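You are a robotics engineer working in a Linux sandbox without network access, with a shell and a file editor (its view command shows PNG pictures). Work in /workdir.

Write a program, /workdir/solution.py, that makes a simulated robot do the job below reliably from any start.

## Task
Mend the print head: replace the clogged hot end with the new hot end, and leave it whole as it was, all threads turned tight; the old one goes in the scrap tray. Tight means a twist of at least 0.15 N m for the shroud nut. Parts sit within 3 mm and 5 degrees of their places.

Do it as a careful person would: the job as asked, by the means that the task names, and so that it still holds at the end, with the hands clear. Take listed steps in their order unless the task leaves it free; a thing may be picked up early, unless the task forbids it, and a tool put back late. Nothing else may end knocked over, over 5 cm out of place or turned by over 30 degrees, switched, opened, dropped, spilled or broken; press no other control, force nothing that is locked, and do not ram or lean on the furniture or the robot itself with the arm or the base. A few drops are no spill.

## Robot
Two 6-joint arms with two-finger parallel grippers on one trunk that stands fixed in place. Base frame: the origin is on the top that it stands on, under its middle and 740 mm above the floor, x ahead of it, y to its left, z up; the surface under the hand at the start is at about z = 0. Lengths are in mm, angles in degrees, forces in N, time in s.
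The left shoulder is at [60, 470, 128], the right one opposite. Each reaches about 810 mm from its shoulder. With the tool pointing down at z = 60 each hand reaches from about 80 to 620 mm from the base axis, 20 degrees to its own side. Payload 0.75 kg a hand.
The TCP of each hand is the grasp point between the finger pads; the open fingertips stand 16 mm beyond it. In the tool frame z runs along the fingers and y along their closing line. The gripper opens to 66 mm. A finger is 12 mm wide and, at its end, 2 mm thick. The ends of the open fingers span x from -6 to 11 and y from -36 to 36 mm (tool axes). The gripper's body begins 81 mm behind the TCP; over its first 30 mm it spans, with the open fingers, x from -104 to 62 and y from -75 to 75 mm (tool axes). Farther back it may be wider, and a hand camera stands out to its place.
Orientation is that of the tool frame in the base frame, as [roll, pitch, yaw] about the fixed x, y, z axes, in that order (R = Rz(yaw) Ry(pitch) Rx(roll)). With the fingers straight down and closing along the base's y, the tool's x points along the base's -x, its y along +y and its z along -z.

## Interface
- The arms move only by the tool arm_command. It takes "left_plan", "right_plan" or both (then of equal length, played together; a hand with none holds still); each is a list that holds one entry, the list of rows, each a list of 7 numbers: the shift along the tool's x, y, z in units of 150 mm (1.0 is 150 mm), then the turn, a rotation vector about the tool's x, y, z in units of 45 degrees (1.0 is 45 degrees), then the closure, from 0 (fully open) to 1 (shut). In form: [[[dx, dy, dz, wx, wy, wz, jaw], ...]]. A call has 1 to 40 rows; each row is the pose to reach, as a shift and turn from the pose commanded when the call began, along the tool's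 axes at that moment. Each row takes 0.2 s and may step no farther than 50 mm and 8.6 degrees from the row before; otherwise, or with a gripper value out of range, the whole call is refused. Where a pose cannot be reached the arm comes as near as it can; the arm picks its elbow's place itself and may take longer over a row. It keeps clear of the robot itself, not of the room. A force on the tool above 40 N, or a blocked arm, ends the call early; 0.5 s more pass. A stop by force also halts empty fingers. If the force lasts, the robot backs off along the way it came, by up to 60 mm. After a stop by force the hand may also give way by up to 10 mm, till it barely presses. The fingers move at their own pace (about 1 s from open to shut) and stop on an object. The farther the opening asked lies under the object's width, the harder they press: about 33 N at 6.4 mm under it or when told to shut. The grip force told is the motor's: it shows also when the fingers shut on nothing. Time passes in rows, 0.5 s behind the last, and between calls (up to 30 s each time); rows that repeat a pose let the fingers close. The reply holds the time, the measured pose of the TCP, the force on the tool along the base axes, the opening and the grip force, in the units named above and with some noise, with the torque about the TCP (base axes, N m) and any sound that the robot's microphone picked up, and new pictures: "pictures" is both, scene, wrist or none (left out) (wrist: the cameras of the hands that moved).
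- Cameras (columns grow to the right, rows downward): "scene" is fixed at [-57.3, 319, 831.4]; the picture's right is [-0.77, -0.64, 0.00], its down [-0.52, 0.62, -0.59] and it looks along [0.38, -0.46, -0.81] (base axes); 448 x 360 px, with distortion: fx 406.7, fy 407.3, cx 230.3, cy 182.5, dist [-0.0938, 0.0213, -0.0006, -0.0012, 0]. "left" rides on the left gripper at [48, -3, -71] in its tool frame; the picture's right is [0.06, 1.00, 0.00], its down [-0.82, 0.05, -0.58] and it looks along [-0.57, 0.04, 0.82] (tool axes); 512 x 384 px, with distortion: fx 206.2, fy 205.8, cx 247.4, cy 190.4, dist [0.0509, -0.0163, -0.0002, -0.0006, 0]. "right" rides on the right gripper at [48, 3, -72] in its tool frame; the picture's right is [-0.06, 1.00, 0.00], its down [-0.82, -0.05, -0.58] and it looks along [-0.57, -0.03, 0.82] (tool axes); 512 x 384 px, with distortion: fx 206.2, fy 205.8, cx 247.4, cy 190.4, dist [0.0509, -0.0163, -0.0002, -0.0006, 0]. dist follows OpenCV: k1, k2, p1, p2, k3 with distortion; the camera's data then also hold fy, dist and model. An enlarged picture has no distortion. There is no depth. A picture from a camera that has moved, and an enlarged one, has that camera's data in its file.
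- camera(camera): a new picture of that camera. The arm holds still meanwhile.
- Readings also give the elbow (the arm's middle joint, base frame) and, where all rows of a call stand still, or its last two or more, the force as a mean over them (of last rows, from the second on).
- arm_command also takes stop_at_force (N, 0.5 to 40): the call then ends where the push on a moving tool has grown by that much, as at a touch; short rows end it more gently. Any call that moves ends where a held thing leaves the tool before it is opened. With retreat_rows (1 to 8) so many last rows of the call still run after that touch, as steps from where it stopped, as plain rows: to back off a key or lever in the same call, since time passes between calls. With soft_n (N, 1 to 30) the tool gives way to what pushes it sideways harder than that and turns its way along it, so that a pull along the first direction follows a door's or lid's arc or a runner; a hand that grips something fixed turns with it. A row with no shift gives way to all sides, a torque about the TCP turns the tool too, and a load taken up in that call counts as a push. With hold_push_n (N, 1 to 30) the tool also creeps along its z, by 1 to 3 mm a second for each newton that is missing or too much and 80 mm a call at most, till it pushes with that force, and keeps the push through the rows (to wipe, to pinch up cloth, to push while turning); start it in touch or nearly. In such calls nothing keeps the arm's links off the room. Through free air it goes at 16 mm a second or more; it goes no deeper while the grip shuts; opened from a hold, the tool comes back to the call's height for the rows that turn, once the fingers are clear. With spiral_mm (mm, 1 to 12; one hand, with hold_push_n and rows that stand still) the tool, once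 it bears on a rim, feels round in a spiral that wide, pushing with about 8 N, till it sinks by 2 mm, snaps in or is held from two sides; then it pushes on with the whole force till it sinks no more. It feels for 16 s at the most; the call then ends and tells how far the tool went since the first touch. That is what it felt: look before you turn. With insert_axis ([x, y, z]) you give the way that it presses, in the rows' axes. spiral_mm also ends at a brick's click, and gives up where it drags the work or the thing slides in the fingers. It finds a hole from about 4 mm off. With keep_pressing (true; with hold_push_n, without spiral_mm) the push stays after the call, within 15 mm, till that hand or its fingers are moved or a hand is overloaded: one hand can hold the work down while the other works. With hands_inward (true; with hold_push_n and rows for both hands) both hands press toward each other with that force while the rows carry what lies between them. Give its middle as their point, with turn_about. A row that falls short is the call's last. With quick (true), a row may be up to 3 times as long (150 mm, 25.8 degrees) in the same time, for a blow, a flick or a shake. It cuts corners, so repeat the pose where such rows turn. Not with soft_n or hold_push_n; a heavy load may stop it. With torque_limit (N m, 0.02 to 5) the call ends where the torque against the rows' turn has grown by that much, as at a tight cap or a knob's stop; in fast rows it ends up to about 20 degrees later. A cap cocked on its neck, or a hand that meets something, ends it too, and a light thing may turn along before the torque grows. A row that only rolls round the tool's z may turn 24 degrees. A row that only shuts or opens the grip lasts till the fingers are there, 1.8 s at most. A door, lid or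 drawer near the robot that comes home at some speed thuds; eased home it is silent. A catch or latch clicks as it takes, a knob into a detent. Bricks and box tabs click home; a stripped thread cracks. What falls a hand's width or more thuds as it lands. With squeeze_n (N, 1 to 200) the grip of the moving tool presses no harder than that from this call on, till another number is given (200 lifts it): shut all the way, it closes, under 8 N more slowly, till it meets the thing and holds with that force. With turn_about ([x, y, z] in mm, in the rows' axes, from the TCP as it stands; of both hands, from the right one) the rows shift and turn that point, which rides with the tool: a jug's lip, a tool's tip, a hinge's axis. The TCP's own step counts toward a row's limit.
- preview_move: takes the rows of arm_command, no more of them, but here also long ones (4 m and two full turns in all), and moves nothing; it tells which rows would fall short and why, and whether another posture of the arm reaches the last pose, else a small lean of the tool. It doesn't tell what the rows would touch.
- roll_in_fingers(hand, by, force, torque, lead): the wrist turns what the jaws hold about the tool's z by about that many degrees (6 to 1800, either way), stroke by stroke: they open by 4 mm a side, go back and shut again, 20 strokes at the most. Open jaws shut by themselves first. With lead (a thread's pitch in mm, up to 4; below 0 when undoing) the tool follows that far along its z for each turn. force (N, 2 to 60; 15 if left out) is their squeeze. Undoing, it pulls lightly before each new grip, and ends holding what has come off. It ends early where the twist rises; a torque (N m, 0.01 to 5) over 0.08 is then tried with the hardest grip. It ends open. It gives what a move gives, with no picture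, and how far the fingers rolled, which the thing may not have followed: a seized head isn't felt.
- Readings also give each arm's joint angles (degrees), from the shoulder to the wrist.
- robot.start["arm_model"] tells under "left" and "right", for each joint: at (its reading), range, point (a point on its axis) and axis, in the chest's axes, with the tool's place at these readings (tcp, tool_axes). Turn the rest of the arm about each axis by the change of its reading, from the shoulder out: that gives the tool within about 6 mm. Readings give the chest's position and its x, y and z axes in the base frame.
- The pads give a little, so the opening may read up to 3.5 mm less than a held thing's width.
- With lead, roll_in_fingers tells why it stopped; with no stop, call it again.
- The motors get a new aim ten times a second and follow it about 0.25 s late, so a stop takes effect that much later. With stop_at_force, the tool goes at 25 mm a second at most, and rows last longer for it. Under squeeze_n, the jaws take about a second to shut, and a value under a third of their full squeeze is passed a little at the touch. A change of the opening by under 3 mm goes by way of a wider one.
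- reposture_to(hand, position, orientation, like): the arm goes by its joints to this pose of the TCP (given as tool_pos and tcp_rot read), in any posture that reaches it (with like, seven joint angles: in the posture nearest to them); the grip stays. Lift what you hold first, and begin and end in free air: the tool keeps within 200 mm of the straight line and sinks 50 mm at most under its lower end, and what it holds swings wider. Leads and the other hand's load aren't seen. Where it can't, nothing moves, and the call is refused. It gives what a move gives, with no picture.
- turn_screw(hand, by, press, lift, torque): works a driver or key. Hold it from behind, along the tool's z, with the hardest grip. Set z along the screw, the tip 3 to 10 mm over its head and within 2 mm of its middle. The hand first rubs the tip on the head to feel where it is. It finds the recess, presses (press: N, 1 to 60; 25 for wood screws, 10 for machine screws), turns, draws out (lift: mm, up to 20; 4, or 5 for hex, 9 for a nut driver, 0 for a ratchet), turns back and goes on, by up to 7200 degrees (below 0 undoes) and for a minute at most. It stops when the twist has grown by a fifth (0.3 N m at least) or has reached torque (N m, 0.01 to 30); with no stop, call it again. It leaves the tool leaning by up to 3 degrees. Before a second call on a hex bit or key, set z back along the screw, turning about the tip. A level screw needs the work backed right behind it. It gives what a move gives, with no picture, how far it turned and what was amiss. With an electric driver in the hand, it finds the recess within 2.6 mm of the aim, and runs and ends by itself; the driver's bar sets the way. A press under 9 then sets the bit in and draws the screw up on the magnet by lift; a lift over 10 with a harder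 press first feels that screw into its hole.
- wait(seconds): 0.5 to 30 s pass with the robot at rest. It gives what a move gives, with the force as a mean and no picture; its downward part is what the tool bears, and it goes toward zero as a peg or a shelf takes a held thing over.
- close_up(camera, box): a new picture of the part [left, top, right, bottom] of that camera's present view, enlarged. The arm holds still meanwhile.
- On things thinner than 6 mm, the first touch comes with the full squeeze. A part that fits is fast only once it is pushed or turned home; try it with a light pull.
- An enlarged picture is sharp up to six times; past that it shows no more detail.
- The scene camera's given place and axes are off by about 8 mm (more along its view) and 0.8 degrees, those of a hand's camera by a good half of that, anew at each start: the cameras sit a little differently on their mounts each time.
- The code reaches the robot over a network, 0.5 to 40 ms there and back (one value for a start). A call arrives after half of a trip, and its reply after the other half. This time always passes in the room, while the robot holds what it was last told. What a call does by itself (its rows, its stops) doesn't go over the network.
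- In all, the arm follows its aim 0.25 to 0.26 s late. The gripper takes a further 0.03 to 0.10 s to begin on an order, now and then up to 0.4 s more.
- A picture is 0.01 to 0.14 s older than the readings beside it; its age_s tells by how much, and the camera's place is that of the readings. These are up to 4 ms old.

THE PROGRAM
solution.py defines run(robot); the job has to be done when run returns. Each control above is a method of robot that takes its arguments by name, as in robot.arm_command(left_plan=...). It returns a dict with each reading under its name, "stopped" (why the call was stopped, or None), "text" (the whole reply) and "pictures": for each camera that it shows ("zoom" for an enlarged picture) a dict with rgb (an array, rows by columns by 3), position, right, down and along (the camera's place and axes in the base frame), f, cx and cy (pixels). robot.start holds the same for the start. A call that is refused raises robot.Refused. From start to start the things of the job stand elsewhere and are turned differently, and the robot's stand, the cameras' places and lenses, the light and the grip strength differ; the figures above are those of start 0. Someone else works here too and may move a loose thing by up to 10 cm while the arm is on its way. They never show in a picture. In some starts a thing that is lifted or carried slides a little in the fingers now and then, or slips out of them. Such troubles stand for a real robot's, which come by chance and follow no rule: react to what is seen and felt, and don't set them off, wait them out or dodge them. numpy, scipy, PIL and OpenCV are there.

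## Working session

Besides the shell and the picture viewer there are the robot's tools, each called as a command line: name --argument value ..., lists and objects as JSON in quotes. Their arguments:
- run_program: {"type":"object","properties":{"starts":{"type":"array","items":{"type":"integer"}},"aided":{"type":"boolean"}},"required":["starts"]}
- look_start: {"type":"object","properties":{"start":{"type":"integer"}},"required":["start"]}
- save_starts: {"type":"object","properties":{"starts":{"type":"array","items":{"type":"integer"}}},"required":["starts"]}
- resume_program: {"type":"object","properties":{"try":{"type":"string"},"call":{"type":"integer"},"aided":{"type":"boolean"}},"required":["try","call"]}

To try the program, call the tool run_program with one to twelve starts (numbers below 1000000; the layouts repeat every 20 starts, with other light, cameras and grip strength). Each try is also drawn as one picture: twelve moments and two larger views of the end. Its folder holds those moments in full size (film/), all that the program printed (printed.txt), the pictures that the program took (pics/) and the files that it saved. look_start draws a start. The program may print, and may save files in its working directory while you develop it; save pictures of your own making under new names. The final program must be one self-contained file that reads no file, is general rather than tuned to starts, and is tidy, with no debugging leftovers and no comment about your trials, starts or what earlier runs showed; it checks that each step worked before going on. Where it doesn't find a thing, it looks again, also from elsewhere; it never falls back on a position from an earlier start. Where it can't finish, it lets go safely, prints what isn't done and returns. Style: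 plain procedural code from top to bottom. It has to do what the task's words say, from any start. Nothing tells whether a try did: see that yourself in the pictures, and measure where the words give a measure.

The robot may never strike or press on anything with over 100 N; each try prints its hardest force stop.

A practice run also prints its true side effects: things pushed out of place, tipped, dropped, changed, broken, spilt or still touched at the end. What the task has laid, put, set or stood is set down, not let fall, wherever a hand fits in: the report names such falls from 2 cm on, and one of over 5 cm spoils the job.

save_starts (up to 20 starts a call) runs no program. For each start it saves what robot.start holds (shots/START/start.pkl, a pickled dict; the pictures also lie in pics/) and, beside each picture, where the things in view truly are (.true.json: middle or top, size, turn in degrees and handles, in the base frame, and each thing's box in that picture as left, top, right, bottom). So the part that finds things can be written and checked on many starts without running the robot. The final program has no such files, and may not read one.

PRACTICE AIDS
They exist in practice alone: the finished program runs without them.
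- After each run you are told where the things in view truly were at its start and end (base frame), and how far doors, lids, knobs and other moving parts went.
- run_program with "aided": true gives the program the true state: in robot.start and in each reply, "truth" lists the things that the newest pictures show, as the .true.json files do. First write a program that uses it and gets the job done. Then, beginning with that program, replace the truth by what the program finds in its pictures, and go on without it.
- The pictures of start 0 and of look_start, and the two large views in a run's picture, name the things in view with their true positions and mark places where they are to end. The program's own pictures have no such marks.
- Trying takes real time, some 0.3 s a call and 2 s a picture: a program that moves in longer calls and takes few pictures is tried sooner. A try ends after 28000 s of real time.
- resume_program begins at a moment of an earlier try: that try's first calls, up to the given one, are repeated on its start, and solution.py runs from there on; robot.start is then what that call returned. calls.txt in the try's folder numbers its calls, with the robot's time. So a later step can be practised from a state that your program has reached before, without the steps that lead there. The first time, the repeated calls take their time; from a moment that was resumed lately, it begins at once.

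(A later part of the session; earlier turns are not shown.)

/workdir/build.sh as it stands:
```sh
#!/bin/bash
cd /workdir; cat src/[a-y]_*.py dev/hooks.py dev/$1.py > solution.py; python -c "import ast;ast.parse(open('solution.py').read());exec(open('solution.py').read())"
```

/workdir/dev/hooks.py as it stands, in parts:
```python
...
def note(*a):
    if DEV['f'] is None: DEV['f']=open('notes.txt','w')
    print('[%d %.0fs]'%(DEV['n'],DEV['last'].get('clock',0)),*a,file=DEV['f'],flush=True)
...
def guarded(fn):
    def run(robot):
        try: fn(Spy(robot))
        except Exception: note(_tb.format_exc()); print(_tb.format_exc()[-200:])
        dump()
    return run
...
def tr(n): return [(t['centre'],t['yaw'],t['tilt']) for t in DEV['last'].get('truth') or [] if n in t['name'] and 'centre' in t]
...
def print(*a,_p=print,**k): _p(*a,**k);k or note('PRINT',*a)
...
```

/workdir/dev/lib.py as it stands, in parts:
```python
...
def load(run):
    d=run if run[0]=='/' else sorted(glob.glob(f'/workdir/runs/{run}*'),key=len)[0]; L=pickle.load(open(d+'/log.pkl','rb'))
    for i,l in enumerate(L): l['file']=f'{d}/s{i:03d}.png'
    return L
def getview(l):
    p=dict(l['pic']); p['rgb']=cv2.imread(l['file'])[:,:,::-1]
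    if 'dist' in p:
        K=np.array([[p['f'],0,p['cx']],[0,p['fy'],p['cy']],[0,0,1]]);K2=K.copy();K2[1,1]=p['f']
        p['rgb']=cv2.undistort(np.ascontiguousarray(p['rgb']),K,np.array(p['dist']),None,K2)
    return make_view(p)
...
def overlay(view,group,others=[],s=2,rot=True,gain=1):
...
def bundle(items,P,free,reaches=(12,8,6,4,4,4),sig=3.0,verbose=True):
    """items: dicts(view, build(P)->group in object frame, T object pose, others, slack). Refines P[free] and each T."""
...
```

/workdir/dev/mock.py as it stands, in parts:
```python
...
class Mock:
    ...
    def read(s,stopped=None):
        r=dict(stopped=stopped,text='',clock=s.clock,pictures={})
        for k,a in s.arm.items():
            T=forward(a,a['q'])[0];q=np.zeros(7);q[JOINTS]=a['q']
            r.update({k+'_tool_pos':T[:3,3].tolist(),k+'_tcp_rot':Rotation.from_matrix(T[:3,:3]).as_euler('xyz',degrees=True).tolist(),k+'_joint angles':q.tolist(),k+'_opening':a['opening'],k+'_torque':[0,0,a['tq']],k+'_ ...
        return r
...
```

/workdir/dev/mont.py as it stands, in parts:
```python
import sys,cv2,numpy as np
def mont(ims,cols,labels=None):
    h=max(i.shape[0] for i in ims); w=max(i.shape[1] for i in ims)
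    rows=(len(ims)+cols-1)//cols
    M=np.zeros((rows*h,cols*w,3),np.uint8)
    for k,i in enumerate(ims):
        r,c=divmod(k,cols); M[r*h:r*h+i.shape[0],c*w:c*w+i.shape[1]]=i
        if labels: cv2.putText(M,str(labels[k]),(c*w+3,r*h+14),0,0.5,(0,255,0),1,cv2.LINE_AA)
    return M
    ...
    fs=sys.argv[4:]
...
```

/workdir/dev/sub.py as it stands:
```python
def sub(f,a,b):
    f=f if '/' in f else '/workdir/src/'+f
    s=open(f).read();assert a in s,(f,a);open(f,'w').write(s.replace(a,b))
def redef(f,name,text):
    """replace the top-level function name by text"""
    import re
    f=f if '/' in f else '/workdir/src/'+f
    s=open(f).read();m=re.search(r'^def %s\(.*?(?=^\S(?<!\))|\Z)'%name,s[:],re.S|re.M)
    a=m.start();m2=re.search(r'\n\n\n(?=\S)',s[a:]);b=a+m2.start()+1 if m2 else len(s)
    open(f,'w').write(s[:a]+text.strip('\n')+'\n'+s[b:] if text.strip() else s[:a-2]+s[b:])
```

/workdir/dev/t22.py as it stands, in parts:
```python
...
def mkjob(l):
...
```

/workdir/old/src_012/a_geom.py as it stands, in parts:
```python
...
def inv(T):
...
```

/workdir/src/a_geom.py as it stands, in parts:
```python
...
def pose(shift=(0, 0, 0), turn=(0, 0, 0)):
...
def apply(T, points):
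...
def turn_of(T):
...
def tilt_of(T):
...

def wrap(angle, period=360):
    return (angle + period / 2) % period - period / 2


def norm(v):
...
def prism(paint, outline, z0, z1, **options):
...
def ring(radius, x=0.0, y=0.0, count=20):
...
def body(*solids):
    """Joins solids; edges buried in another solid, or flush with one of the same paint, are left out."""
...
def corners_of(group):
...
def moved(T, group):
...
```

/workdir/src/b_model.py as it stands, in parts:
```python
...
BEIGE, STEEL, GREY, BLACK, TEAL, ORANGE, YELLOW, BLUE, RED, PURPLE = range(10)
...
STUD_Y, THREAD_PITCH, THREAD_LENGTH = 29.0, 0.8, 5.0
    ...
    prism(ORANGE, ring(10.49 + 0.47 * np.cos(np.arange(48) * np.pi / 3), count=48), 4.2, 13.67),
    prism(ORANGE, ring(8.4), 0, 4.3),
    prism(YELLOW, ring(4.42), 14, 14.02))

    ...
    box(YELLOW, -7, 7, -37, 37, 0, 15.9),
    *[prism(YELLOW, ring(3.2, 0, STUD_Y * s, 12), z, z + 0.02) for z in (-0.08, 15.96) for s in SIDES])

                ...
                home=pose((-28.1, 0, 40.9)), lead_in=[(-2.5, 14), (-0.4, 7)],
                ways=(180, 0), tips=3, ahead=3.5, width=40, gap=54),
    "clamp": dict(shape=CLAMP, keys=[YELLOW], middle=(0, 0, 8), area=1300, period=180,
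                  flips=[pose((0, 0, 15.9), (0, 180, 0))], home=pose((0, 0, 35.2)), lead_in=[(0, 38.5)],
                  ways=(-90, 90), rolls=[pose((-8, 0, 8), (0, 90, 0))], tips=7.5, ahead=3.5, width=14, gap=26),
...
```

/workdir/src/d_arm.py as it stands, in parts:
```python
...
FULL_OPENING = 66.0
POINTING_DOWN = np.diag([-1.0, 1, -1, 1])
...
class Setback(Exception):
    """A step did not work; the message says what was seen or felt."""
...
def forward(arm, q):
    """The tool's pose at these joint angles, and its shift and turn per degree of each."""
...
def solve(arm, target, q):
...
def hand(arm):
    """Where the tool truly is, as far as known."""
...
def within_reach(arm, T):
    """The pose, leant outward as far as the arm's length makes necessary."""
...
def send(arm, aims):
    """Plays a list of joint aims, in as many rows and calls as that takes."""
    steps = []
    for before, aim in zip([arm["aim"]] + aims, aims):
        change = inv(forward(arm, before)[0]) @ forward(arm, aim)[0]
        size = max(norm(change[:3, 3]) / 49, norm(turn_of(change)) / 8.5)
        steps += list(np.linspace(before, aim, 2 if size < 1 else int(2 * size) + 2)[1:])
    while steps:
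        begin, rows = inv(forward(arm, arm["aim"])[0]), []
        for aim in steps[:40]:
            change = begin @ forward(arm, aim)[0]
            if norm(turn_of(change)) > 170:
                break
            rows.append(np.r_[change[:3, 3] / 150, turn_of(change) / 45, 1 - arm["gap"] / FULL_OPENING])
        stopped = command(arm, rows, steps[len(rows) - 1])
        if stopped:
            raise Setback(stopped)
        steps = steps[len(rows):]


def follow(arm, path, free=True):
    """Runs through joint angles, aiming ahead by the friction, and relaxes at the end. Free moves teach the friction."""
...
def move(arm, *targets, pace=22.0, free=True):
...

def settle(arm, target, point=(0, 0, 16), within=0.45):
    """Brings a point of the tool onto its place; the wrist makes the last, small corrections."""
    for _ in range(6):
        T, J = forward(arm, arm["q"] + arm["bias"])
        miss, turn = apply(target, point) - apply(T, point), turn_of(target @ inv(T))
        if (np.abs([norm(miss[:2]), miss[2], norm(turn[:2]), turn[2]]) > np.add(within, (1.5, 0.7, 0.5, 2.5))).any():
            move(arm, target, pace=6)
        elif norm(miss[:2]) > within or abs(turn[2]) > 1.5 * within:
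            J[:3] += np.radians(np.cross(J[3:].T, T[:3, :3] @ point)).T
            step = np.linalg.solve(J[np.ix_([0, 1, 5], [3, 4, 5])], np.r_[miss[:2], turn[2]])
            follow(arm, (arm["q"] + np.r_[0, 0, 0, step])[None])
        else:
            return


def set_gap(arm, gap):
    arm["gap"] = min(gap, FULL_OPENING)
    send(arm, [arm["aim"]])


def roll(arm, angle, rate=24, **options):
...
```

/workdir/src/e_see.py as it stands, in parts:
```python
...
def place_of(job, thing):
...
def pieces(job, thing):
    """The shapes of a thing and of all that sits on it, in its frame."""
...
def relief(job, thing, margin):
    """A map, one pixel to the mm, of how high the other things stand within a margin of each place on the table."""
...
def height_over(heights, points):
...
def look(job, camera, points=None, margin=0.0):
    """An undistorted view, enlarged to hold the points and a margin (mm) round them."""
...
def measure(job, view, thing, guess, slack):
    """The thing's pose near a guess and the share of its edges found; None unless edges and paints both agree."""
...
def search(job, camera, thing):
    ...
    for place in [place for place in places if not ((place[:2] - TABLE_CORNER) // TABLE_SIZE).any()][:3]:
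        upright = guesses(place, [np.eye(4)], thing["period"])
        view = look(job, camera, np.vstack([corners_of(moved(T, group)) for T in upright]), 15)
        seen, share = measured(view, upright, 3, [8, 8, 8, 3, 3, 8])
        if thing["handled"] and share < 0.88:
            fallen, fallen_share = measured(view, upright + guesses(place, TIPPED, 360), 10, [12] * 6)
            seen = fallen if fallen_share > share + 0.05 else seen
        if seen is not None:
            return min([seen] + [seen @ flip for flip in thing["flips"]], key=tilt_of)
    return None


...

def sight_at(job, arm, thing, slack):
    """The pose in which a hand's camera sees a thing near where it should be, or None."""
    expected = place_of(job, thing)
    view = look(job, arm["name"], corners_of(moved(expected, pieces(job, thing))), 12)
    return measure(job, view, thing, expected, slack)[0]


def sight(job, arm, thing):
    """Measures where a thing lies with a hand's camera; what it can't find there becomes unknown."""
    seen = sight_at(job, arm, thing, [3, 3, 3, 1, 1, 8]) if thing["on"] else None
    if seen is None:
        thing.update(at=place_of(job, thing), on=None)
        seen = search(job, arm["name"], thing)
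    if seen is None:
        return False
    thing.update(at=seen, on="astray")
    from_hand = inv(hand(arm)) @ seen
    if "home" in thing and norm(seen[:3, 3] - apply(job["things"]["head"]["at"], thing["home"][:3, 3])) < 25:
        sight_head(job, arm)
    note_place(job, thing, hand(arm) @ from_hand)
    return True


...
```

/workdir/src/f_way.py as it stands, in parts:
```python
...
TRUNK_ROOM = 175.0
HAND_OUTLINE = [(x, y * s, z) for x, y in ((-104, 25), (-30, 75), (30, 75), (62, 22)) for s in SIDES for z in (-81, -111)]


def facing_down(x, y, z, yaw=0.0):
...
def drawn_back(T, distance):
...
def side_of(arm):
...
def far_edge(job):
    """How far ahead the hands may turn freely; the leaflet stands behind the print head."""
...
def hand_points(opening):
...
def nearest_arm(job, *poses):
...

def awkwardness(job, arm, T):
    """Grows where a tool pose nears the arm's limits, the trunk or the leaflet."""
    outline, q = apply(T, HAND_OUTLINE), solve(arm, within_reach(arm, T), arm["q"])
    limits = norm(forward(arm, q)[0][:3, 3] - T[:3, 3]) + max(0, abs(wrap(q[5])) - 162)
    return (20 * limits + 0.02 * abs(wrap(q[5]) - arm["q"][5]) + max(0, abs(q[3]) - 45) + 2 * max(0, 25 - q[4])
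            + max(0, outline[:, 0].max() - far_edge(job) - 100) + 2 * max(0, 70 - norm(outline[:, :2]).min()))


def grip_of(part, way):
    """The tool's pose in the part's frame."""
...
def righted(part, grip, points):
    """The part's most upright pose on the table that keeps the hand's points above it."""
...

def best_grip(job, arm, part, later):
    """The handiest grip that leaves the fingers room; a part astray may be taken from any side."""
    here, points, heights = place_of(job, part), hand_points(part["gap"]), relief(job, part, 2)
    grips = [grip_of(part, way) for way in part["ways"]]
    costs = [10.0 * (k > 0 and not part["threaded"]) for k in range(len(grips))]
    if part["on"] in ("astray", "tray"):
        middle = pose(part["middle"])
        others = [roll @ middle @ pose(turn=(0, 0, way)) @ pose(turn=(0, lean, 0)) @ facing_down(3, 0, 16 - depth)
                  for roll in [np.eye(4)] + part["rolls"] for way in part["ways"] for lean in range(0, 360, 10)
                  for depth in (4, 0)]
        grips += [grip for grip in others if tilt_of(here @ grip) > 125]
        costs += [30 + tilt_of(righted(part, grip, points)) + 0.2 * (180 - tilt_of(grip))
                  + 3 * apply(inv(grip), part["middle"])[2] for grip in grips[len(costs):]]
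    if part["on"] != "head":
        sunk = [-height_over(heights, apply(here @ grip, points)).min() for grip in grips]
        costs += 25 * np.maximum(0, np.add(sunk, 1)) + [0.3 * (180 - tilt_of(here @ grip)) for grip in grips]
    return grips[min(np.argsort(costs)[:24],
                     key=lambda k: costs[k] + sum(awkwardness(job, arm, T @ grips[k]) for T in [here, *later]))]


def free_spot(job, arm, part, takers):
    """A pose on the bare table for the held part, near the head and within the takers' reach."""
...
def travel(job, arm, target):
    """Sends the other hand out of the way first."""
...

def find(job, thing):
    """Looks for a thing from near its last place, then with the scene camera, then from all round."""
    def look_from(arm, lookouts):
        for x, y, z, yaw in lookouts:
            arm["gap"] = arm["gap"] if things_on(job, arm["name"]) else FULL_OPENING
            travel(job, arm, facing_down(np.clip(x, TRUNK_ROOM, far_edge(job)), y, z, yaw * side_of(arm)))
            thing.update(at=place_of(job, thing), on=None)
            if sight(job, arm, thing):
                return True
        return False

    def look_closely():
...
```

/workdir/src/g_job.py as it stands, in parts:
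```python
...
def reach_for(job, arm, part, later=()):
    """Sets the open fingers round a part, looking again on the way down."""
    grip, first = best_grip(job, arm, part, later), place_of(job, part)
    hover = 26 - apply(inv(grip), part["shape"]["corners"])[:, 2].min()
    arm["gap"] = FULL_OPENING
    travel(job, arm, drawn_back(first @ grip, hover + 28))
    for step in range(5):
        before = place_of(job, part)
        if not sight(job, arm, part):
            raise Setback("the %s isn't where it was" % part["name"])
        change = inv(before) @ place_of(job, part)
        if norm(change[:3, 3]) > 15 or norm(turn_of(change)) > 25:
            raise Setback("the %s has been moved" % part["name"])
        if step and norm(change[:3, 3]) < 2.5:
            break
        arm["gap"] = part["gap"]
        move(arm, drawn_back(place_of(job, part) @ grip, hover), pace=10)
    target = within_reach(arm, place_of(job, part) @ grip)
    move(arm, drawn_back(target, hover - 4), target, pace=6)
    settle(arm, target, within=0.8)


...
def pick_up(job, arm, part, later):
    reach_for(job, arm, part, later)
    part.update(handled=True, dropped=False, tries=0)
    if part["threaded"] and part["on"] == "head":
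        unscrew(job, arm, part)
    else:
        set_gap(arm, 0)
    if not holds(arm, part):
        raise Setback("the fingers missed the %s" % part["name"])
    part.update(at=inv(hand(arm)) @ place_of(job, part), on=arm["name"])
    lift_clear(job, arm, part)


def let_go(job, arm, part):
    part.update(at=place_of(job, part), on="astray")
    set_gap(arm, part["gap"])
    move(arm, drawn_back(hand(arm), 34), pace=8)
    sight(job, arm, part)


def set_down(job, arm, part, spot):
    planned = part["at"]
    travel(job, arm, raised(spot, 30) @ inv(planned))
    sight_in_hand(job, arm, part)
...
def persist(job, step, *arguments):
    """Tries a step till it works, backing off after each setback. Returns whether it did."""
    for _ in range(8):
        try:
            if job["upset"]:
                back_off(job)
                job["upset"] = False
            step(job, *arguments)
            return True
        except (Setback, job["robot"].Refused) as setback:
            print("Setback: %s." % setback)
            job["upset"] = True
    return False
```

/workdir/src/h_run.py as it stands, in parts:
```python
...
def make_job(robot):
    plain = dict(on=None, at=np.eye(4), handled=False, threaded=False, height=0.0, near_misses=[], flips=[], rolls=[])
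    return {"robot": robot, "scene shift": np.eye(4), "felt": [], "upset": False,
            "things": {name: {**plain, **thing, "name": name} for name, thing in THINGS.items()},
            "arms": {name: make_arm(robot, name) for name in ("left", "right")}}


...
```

View /workdir/dev/m1.png

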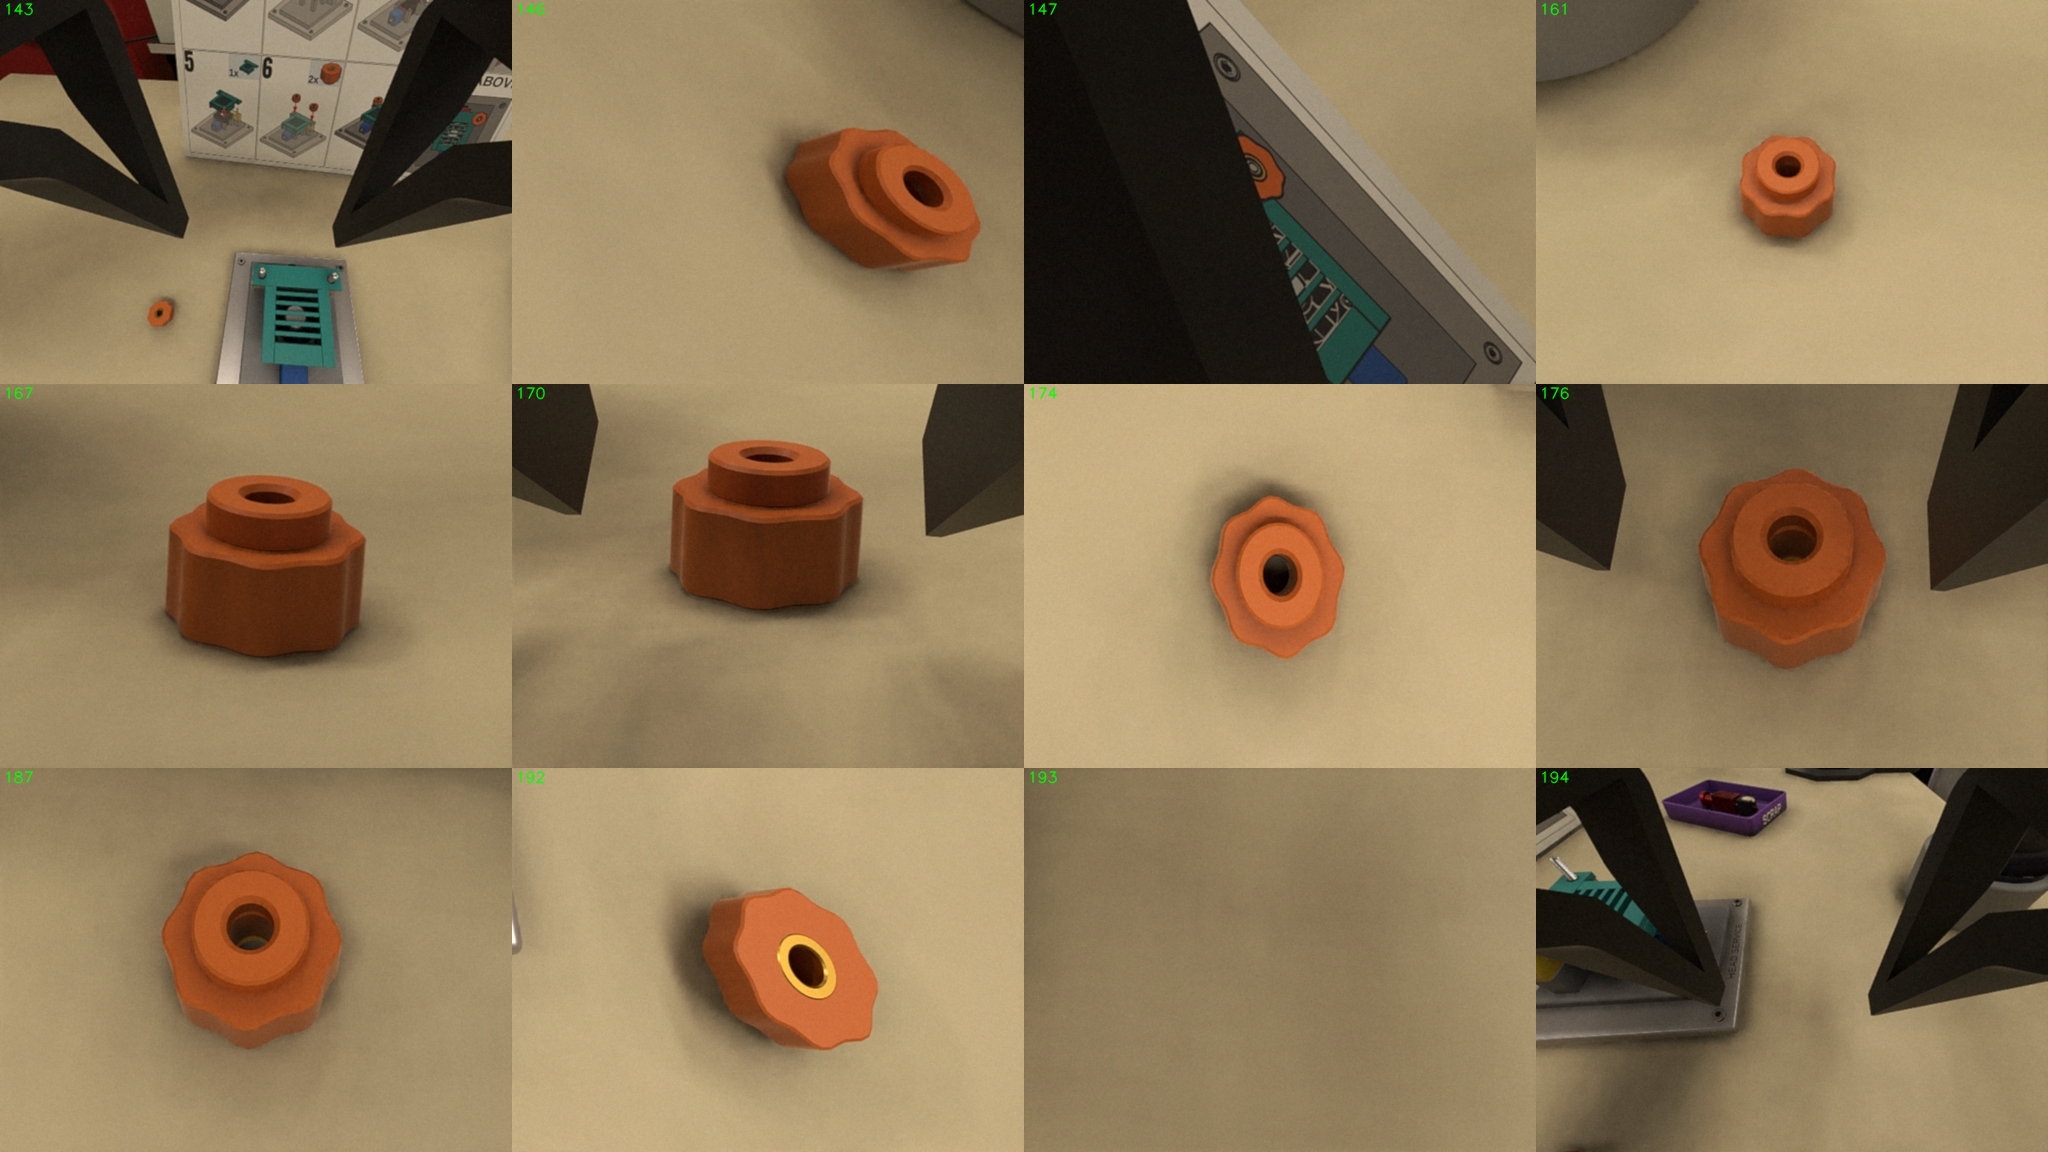

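```bash
cd /workdir/dev && cat > t46.py <<'E'
from t22 import *
L=load('021_start20');items=[]
def build(P): return [(body(prism(ORANGE, ring(10.49 + 0.47 * np.cos(np.arange(48) * np.pi / 3), count=48), P['z1'], 13.67),
    prism(ORANGE, ring(P['r']), P['z0'], P['z1']+.1,spacing=1.9),prism(ORANGE, ring(P['h'],count=12), P['z0']-.08, P['z0']-.06),prism(YELLOW, ring(4.42), 14, 14.02)),np.eye(4))]
for i in(161,166,167,170,174,175,176,187,188,186):
    l=L[i];job,v=mkjob(l);T=[m['seen'] for m in l['meas'] if m['seen'] is not None]
    T=max(T,key=tilt_of)
    if tilt_of(T)<90: T=T@pose((0,0,17),(180,0,0))
    items.append(dict(view=v,build=build,T=T))
P=bundle(items,dict(z1=4.2,z0=0,r=6.9,h=3.),['z1','z0','r','h'],reaches=(20,14,10,8,6,4,4,4))
for it in items: print(it['T'][:3,3],tilt_of(it['T']).round(1))
ims=[overlay(it['view'],[(s,it['T']@T) for s,T in build(P)])[130:640,250:800] for it in items[2:8:2]]
L=load('021_start19')
ims+=[cv2.resize(overlay(getview(L[i]),[],s=1),(550,510)) for i in(74,81,91)]
cv2.imwrite('m1.png',mont(ims,3,list(range(6))))
E
python t46.py
```

```text
z1=4.22, z0=0.19, r=6.94, h=2.90
sd [0.06 0.07 0.02 0.03]
share [0.9  0.89 0.91 0.92 0.94 0.82 0.8  0.82 0.8  0.83]
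rms [0.56 0.53 0.57 0.54 0.43 0.49 0.48 0.51 0.52 0.51]
[77.29 72.39 14.24] 179.2
[77.14 72.54 13.93] 179.2
[76.88 73.58 14.12] 178.7
[76.76 73.2  14.02] 178.6
[176.73 162.47  15.5 ] 178.5
[175.59 160.46  15.3 ] 178.6
[174.98 159.92  14.94] 178.6
[161.29  74.88  15.58] 178.4
[160.73  74.75  15.21] 178.3
[161.09  74.73  15.38] 178.3
```

View /workdir/dev/m1.png

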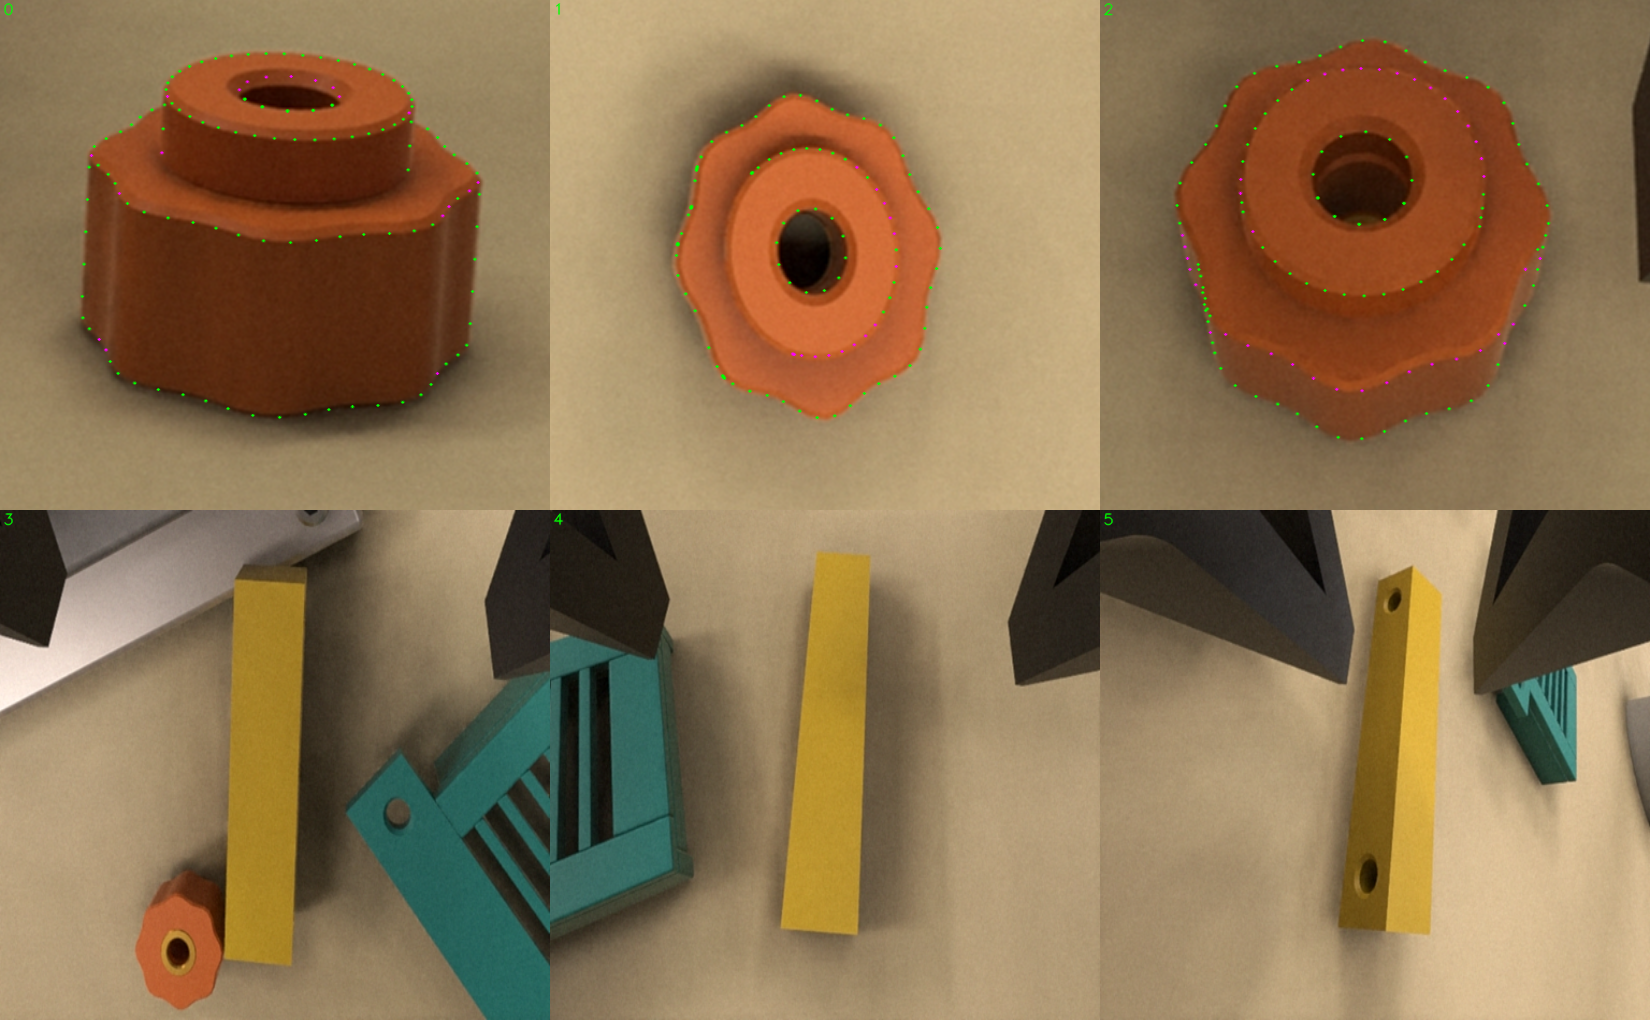

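```bash
cd /workdir && cp -r src old/src_021 && python - <<'E'
import sys;sys.path.insert(0,'dev')
from sub import *
sub('b_model.py','''    prism(ORANGE, ring(8.4), 0, 4.3),
''','''    prism(ORANGE, ring(6.94), 0.1, 4.3),
    prism(ORANGE, ring(2.9, count=12), 0, 0.02),
''')
sub('b_model.py','''    *[prism(YELLOW, ring(3.2, 0, STUD_Y * s, 12), z, z + 0.02) for z in (-0.08, 15.96) for s in SIDES])''',
'''    *[prism(YELLOW, ring(radius, 0, STUD_Y * s, 12), z, z + 0.02)
      for radius, z in ((4.2, -0.08), (3.2, 15.96)) for s in SIDES])''')
sub('b_model.py','''                  flips=[pose((0, 0, 15.9), (0, 180, 0))], home=''','''                  home=''')
sub('b_model.py','''ways=(180, 0), tips=3, ahead''','''ways=(180, 0), rolls=[pose(turn=(0, 0, 90))], tips=3, ahead''')
sub('e_see.py','''            return min([seen] + [seen @ flip for flip in thing["flips"]], key=tilt_of)
''','''            seen = min([seen] + [seen @ flip for flip in thing["flips"]], key=tilt_of)
            twins = [seen @ pose(turn=(0, 0, yaw)) for yaw in range(0, 360, thing["period"])]
            return min(twins, key=lambda T: apart(thing["at"], T)[1])
''')
sub('a_geom.py','''def wrap(''','''def apart(first, second):
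    """The distance and the angle between two poses."""
    change = inv(first) @ second
    return np.array([norm(change[:3, 3]), norm(turn_of(change))])


def wrap(''')
redef('e_see.py','sight_at','''
def sight_at(job, arm, thing, slack, least_share=0.0):
    """The pose in which a hand's camera sees a thing near where it should be, or None."""
    expected = place_of(job, thing)
    view = look(job, arm["name"], corners_of(moved(expected, pieces(job, thing))), 12)
    seen, share = measure(job, view, thing, expected, slack)
    return seen if share > least_share else None
''')
sub('e_see.py','''    seen = sight_at(job, arm, thing, [3, 3, 3, 1, 1, 8]) if thing["on"] else None
''','''    least_share = 0.82 if tilt_of(place_of(job, thing)) > 10 else 0.0
    seen = sight_at(job, arm, thing, [3, 3, 3, 1, 1, 8], least_share) if thing["on"] else None
''')
sub('d_arm.py','''        change = inv(forward(arm, before)[0]) @ forward(arm, aim)[0]
        size = max(norm(change[:3, 3]) / 49, norm(turn_of(change)) / 8.5)
''','''        size = max(apart(forward(arm, before)[0], forward(arm, aim)[0]) / (49, 8.5))
''')
redef('d_arm.py','settle','''
def settle(arm, target, point=(0, 0, 16), within=0.45):
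    """Brings a point of the tool onto its place, unless something is in the way; the wrist makes the last corrections."""
    stalls = []
    for _ in range(6):
        T, J = forward(arm, arm["q"] + arm["bias"])
        miss, turn, sag = apply(target, point) - apply(T, point), turn_of(target @ inv(T)), arm["sag"]
        if (np.abs([norm(miss[:2]), miss[2], norm(turn[:2]), turn[2]]) > np.add(within, (1.5, 0.7, 0.5, 2.5))).any():
            move(arm, target, pace=6)
            stalls = stalls + [sag] if (apart(T, hand(arm)) < (0.3, 0.7)).all() else []
        elif norm(miss[:2]) > within or abs(turn[2]) > 1.5 * within:
            J[:3] += np.radians(np.cross(J[3:].T, T[:3, :3] @ point)).T
            step = np.linalg.solve(J[np.ix_([0, 1, 5], [3, 4, 5])], np.r_[miss[:2], turn[2]])
            follow(arm, (arm["q"] + np.r_[0, 0, 0, step])[None])
        else:
            return
        if len(stalls) == 2:
            arm["sag"] = stalls[0]
            return
''')
sub('g_job.py','''        change = inv(before) @ place_of(job, part)
        if norm(change[:3, 3]) > 15 or norm(turn_of(change)) > 25:
            raise Setback("the %s has been moved" % part["name"])
        if step and norm(change[:3, 3]) < 2.5:
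''','''        distance, angle = apart(before, place_of(job, part))
        if distance > 15 or angle > 25:
            raise Setback("the %s lies elsewhere now" % part["name"])
        if step and distance < 2.5:
''')
sub('g_job.py','''    arm["gap"] = FULL_OPENING
    travel(job, arm, drawn_back(first''','''    arm["gap"] = FULL_OPENING
    job["tried"].append(first @ grip)
    travel(job, arm, drawn_back(first''')
sub('g_job.py','''    part.update(at=inv(hand(arm)) @ place_of(job, part), on=arm["name"])
''','''    part.update(at=inv(hand(arm)) @ place_of(job, part), on=arm["name"])
    job["tried"].clear()
''')
redef('g_job.py','let_go','''
def let_go(job, arm, part):
    """Opens the fingers and draws them back; where one lies under the part, it slides out level first."""
    part.update(at=place_of(job, part), on="astray")
    set_gap(arm, part["gap"])
    if abs(hand(arm)[2, 1]) > 0.5:
        move(arm, pose(-24 * hand(arm)[:3, 2] * (1, 1, 0)) @ hand(arm), pace=4, free=False)
    move(arm, drawn_back(hand(arm), 34), pace=8)
    sight(job, arm, part)
''')
sub('g_job.py','''    for _ in range(8):
        try:''','''    for _ in range(20):
        try:''')
sub('f_way.py','''HAND_OUTLINE = [(x, y * s, z) for x, y in ((-104, 25), (-30, 75), (30, 75), (62, 22)) for s in SIDES for z in (-81, -111)]
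''','''HAND_OUTLINE = [(x, y * s, z) for x, y in ((-104, 25), (-30, 75), (30, 75), (62, 22))
                for s in SIDES for z in (-81, -111)]
''')
redef('f_way.py','awkwardness','''
def crampedness(job, T):
    """Grows where the hand at this pose nears the trunk or the leaflet."""
    outline = apply(T, HAND_OUTLINE + [(x, y, -220) for x, y in ring(40, count=4)])[:, :2].astype(np.float32)
    from_trunk = -cv2.pointPolygonTest(cv2.convexHull(outline), (0, 0), True)
    return max(0, outline[:, 0].max() - far_edge(job) - 100) + 4 * max(0, 62 - from_trunk)


def awkwardness(job, arm, T):
    """Grows where a tool pose is cramped or nears the arm's limits."""
    q = solve(arm, within_reach(arm, T), arm["q"])
    limits = norm(forward(arm, q)[0][:3, 3] - T[:3, 3]) + max(0, abs(wrap(q[5])) - 162)
    return (crampedness(job, T) + 20 * limits + 0.02 * abs(wrap(q[5]) - arm["q"][5])
            + max(0, abs(q[3]) - 45) + 2 * max(0, 25 - q[4]))
''')
redef('f_way.py','best_grip','''
def leaning_grips(part):
    """Grips round the part's middle from all sides, also with the pads a little aside or less deep."""
    return [roll @ pose(part["middle"], (0, 0, way)) @ pose(turn=(0, lean, 0)) @ facing_down(ahead, 0, 16 - depth)
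            for roll in [np.eye(4)] + part["rolls"] for way in part["ways"] for lean in range(0, 360, 9)
            for ahead, depth in ((3, 4), (0, 3), (6, 3), (3, 0))]


def best_grip(job, arm, part, later):
    """The handiest grip that leaves the fingers room and hasn't just failed; it may lean where the part lies badly."""
    here, points, heights = place_of(job, part), hand_points(part["gap"]), relief(job, part, 2)

    def trouble(T):
        failures = sum((apart(T, other) < (25, 25)).all() for other in job["tried"])
        sunk = max(0, 1 - height_over(heights, apply(T, points)).min())
        return 0 if part["on"] == "head" else 25 * sunk + 0.3 * (180 - tilt_of(T)) + crampedness(job, T) + 40 * failures

    grips = [grip_of(part, way) for way in part["ways"]]
    costs = [10.0 * (k > 0 and not part["threaded"]) + trouble(here @ grip) for k, grip in enumerate(grips)]
    if part["on"] == "astray" or min(costs) > 60:
        for grip in leaning_grips(part):
            if tilt_of(here @ grip) > 124:
                grips.append(grip)
                costs.append(30 + trouble(here @ grip) + tilt_of(righted(part, grip, points))
                             + 0.2 * (180 - tilt_of(grip)) + 8 * (apply(inv(grip), part["middle"])[2] - 8))
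    return grips[min(np.argsort(costs)[:60],
                     key=lambda k: costs[k] + sum(awkwardness(job, arm, T @ grips[k]) for T in [here, *later]))]
''')
sub('f_way.py','''            if sight(job, arm, thing):
                return True
        return False
''','''            if sight(job, arm, thing) and confirmed(job, arm, thing):
                return True
        return False
''')
sub('f_way.py','''def find(job, thing):''','''def confirmed(job, arm, thing):
    """Whether a thing is seen in the same place from a step aside, as its picture on the leaflet would not be."""
    first = place_of(job, thing)
    move(arm, pose((0, 30 * side_of(arm), 25)) @ hand(arm))
    seen = sight_at(job, arm, thing, [3, 3, 3, 2, 2, 4])
    if seen is None or apart(first, seen)[0] > 8:
        thing.update(at=first, on=None)
    return thing["on"] is not None


def find(job, thing):''')
sub('h_run.py','"felt": [],','"felt": [], "tried": [],')
E
sed -i 's/\*\*{.felt.:\[\],/**{"felt":[],"tried":[],/' dev/t22.py; grep -n "fell short\|out of reach" runs/021_start12/calls.txt | head -3 | cut -c1-600; sed -n 93,94p runs/021_start12/calls.txt | cut -c1-300;  python -c "
import pickle;s=pickle.load(open('shots/0/start.pkl','rb'));print(s['arm_model']['left']['range'])"
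```

```text
93 241.8 s arm_command
94 244.1 s arm_command
[[-175.0, 175.0], [-104.0, 70.0], [0.0, 0.0], [2.0, 178.0], [-175.0, 175.0], [-105.0, 126.0], [-175.0, 175.0]]
```

```bash
cd /workdir/dev && cat > t47.py <<'E'
from lib import *
import re
out=[]
for d in sorted(glob.glob('/workdir/runs/0[12]*')):
    if not os.path.exists(d+'/notes.txt'): continue
    for n,a,b in re.findall(r'\[(\d+) \d+s\] move [lr] \[([^\]]*)\] \[([^\]]*)\]',open(d+'/notes.txt').read()):
        T=pose(np.array(a.split(),float),np.array(b.split(),float))@POINTING_DOWN
        o=apply(T,HAND_OUTLINE+[(x,y,-220) for x,y in ring(40,count=4)])[:,:2].astype(np.float32)
        out.append((round(-cv2.pointPolygonTest(cv2.convexHull(o),(0,0),True)),d[-11:],n,a,b))
seen=set()
for o in sorted(out)[:200]:
    if o[1] not in seen: seen.add(o[1]);print(o)
E
python t47.py | head -12
cat > x12.py <<'E'
# lays parts down turned over on purpose, then lets the program find and right them
_righted=righted;_sd=set_down;_bg=best_grip;_bring=bring;FL={}
def bring(job,part,goal):
    _bring(job,part,goal)
    if goal!='table' or part['name'] in FL['done']: return
    FL['done'].add(part['name'])
    arm=nearest_arm(job,part['at']);points=hand_points(part['gap'])
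    W={'clamp':pose(turn=(0,90,0))}.get(part['name'],pose(turn=(0,180,0)))
    def wrong(p,grip,pts):
        fake={**p,'shape':dict(corners=apply(W,p['shape']['corners']))}
        return _righted(fake,W@grip,pts)@W
    def bg(job,arm,p,later):
        if p['name']=='clamp': return _bg(job,arm,p,later)
        h=relief(job,p,2);here=p['at']
        gs=[g for g in leaning_grips(p) if tilt_of(here@g)>124]
        c=[25*max(0,1-height_over(h,apply(here@g,points)).min())+tilt_of(wrong(p,g,points)@inv(W))+8*apply(inv(g),p['middle'])[2]+crampedness(job,here@g) for g in gs]
        return gs[min(np.argsort(c)[:60],key=lambda k:c[k]+awkwardness(job,arm,here@gs[k]))]
    globals().update(righted=wrong,best_grip=bg);note('PRINT DEVFLIP',part['name'])
    try:
        pick_up(job,arm,part,[]);set_down(job,arm,part,free_spot(job,arm,part,[arm]))
    finally: globals().update(righted=_righted,best_grip=_bg);note('PRINT DEVFLIP over',part['on'],tilt_of(place_of(job,part)).round(),tr(part['name'].split()[-1]))
_run=run
def run(robot):
    FL['done']=set();_run(robot)
run=guarded(run)
E
cd ..; ./build.sh x12; cd dev; (time python mock.py 0) 2>&1 | tail -30
```

```text
(2, '021_start15', '133', '148.  -37.7  62.2', '-13.6 -36.   -6.7')
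(10, '021_start12', '94', ' 91.3 -33.6 119.9', '-12.8   9.3  95. ')
(17, '021_start19', '239', ' 72.9 158.9 112.2', ' 53.6 -30.6 -50.1')
(23, '019_start18', '216', '  42.7 -108.7   77.3', '-0.3 -0.3 83.7')
(39, '/018_start0', '21', ' 60.3 -99.6 120.5', ' 0.   0.1 -0.2')
(49, '/019_start5', '264', '105.6 -46.7  75.3', '-0.4 -0.2 -0.3')
(55, '019_start11', '259', '133.3  -3.3  31.6', '  0.5   0.  -59.9')
(57, '/020_start2', '230', '144.   13.8  59.7', ' 4.  -7.4 62.6')
(67, '020_start10', '206', '168.3 -47.7  78.8', ' -0.7  -0.1 179.2')
(68, '/020_start4', '221', '173.4  -2.7  78.7', '   1.     0.1 -180. ')
(69, '/014_start0', '216', '173.9 -16.7  45.9', ' -0.9   0.4 178.7')
(70, '/020_start1', '202', '157.7 -31.   46. ', ' -0.5   0.3 134.6')
Setback: the fingers missed the clamp.
Setback: the fingers missed the clamp.
Setback: the fingers missed the clamp.
Setback: the fingers missed the clamp.
Setback: the fingers missed the clamp.
MOCK fall clamp 12.644306133591725
Setback: the fingers missed the clamp.
Setback: the fingers missed the clamp.
Setback: the fingers missed the clamp.
Setback: the fingers missed the clamp.
Setback: the fingers missed the clamp.
Setback: the fingers missed the clamp.
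Setback: the fingers missed the clamp.
Setback: the fingers missed the clamp.
Setback: the fingers missed the clamp.
Setback: the fingers missed the clamp.
Setback: the fingers missed the clamp.
Setback: the fingers missed the clamp.
Setback: the fingers missed the clamp.
Setback: the fingers missed the clamp.
Setback: the fingers missed the clamp.
Not done: fit the clamp; fit the fan; fit the shroud; tighten the left nut; tighten the right nut; check the tray.
mock 0 t 921 calls 400 {'left nut': 153.8, 'right nut': 141.7, 'shroud': 136.7, 'fan': 142.3, 'clamp': 174.6, 'clogged hot end': 281.4, 'new hot end': 0.0} in tray [-0.2  -0.06  3.9 ] {'left nut': 5, 'right nut': 5}

real	2m14.510s
user	2m6.330s
sys	0m7.673s
```

```bash
cd /workdir && python - <<'E'
import sys;sys.path.insert(0,'dev')
from sub import *
sub('f_way.py','4 * max(0, 62 - from_trunk)','max(0, 62 - from_trunk) + 6 * max(0, 30 - from_trunk)')
E
grep "PRINT\| === \|Error" /tmp/mock0/notes.txt | cut -c1-150 | head -48; n=$(grep -n "missed the clamp" /tmp/mock0/notes.txt | head -1 | cut -d: -f1); sed -n "$((n-12)),$((n+14))p" /tmp/mock0/notes.txt | cut -c1-150
```

```text
[77 128s] pick_up === left right nut on left [ 0.3 -0.1 19.7] [178.8 -20.3  -0.5]
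[84 139s] set_down === left right nut on table [280.1 179.9  -0.3] [ -0.    0.  -62.5]
[84 139s] PRINT DEVFLIP right nut
[91 152s] pick_up === left right nut on left [-2.2  0.  19.4] [ -0. 144.  -0.]
[98 167s] set_down === left right nut on astray [295.1 164.5  11.1] [-82.6 -60.8 -81.5]
[98 167s] PRINT DEVFLIP over astray 91.0 []
[127 230s] pick_up === left left nut on left [ 0.  -0.1 19.9] [ -3.3 179.8  -0.3]
[134 242s] set_down === left left nut on table [160.1  74.8  -0.3] [-0.   0.  15.7]
[134 242s] PRINT DEVFLIP left nut
[141 254s] pick_up === left left nut on left [-6.4 -0.1 19.6] [100.8 100.9  41.8]
[150 271s] set_down === left left nut on None [160.3  74.8   9.9] [-92.2 -54.   43. ]
[150 271s] PRINT DEVFLIP over None 103.0 []
[159 283s] pick_up === left shroud on left [ 3.2  0.3 20.1] [  0.1 179.9  -0.2]
[166 293s] set_down === left shroud on table [219.7 194.6  -0.1] [-0.  -0.  -0.1]
[166 293s] PRINT DEVFLIP shroud
[173 304s] pick_up === left shroud on left [-6.6  0.4 19.3] [  0.1 134.9  -0.1]
[180 318s] set_down === left shroud on astray [221.6 181.3  35.2] [ 35.4 -85.7  34.7]
[180 318s] PRINT DEVFLIP over astray 91.0 []
[190 334s] pick_up === left fan on left [ 3.8 -0.1 19. ] [-180.     0.1    0.1]
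[197 345s] set_down === left fan on table [144.9 104.9  -0.1] [-0.   0.  -0.1]
[197 345s] PRINT DEVFLIP fan
[204 356s] pick_up === left fan on left [-2.9  0.1 17.2] [106.7 106.6  34.6]
[211 371s] set_down === left fan on astray [159.8 134.9  20.1] [-69.9 -70.1  68.9]
[211 371s] PRINT DEVFLIP over astray 91.0 []
[220 384s] pick_up === left clamp on left [ 3.6  0.2 23.6] [-127.3 -127.2    0.1]
[227 395s] set_down === left clamp on table [279.8 239.7  -0.1] [ -0.   -0.  -45.1]
[227 395s] PRINT DEVFLIP clamp
[234 404s] pick_up === left clamp on left [ 3.8 -0.  23.4] [-127.2 -127.2    0.1]
[244 419s] set_down === left clamp on astray [237.7 226.   -2.9] [-6.3  3.3 50.8]
[244 419s] PRINT DEVFLIP over astray 7.0 []
[253 433s] pick_up === left clogged hot end on left [ 2.4 -0.2 24.4] [-180.    -0.1   -0.1]
[260 444s] set_down === left clogged hot end on table [175.2 -45.1  -0.4] [ 0.  0. -0.]
[270 466s] pick_up === right clogged hot end on right [ 2.6  0.  24. ] [180.  -0.  -0.]
[279 480s] set_down === right clogged hot end on tray [0.1 0.  3.8] [  0.    0.1 -90. ]
[286 491s] pick_up === right new hot end on right [ 2.6 -0.1 24. ] [180.   0.  -0.]
[293 503s] set_down === right new hot end on table [175.  -44.9  -0.2] [  0.    0.  -47.1]
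[302 524s] pick_up === left new hot end on left [ 2.3  0.1 24.1] [180.   0.   0.]
[319 545s] mount === left new hot end on head [-0.1 -0.1 -0.2] [-0.2  0.1  0.1]
[327 557s] PRINT Setback: the fingers missed the clamp.
[335 568s] PRINT Setback: the fingers missed the clamp.
[343 579s] PRINT Setback: the fingers missed the clamp.
[353 592s] PRINT Setback: the fingers missed the clamp.
[362 609s] PRINT Setback: the fingers missed the clamp.
[374 629s] pick_up === left clamp on left [ 6.8 -0.1 19. ] [-112.2 -112.2   26.9]
[382 641s] set_down === left clamp on table [311.1 239.9   6.9] [ 0.  -0.  89.7]
[388 648s] PRINT Setback: the fingers missed the clamp.
[399 666s] PRINT Setback: the fingers missed the clamp.
[409 677s] PRINT Setback: the fingers missed the clamp.
[319 545s] measure #102 head(table) 0.95 -> [0. 0. 0.] [-0.  0.  0.]
[319 545s] mount === left new hot end on head [-0.1 -0.1 -0.2] [-0.2  0.1  0.1]
[319 545s] STEP True
[319 545s] CHECKPOINT bring clamp head
[320 551s] move l [240.7 232.2  66.4] [ -6.7  -2.  -39.1] err [-0.1  0.  -0.5] 
[321 551s] measure #103 clamp(astray) 0.69 0.71 o0.89 -> [ 3.1  0.2 -0.4] [-0.1 -0.  -6.7]
[322 553s] move l [242.  230.9  37.9] [ -6.6  -2.5 -45.8] err [-0.1 -0.1 -0.5] 
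[323 553s] measure #104 clamp(astray) 0.76 0.76 o0.91 -> [-1.3  0.2 12.2] [ 2.1 -0.9  0.6]
[324 554s] move l [241.6 230.5  50.3] [ -5.   -1.  -45.3] err [-0.  -0.  -0.2] 
[325 554s] measure #105 clamp(astray) 0.72 0.72 o0.92 -> [-0.2 -0.1  2. ] [ 0.4 -1.2 -0.1]
[326 556s] move l [241.1 228.6  34. ] [ -3.7  -1.1 -45.4] err [-0.  -0.  -0.2] 
[326 556s] settle err [-0.  -0.  -0.2] [0. 0. 0.]
[327 557s] !! pick_up the fingers missed the clamp
[327 557s] PRINT Setback: the fingers missed the clamp.
[329 561s] move l [241.1 228.8 114.9] [ -3.7  -1.1 -45.4] err [-0.   0.2 -0.1] F[0, 0, 0] T[0, 0, 0.0] op 12.000000000000004 ff 0
[330 563s] move l [241.5 231.8  80.4] [ -3.7  -1.1 -45.4] err [ 0.   0.2 -0.1] 
[331 563s] measure #106 clamp(astray) 0.74 0.74 o0.92 -> [-0.1  0.   3.4] [ 0.3 -0.9 -0. ]
[332 565s] move l [240.9 229.5  55.9] [ -2.7  -1.2 -45.4] err [-0.   0.  -0.1] 
[333 565s] measure #107 clamp(astray) 0.73 0.73 o0.92 -> [-0.2 -0.1 -2.2] [ 0.3 -0.9 -0. ]
[334 567s] move l [240.7 228.   35.3] [ -1.7  -1.3 -45.4] err [ 0.  -0.  -0.1] 
[334 567s] settle err [ 0.  -0.  -0.1] [ 0. -0.  0.]
[335 568s] !! pick_up the fingers missed the clamp
[335 568s] PRINT Setback: the fingers missed the clamp.
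[337 571s] move l [240.6 228.2 115. ] [ -1.7  -1.3 -45.4] err [-0.1  0.2 -0. ] F[0, 0, 0] T[0, 0, 0.0] op 12.000000000000004 ff 0
[338 574s] move l [264.5 205.6  89.3] [  9.1  24.2 -44.9] err [0.1 0.2 0.3] 
[339 574s] measure #108 clamp(astray) 0.71 0.71 o0.88 -> [-0.2  0.1  4.3] [ 0.1 -0.   0.1]
[340 576s] move l [255.6 213.7  68.1] [  9.1  24.3 -44.8] err [0.1 0.1 0.3] 
```

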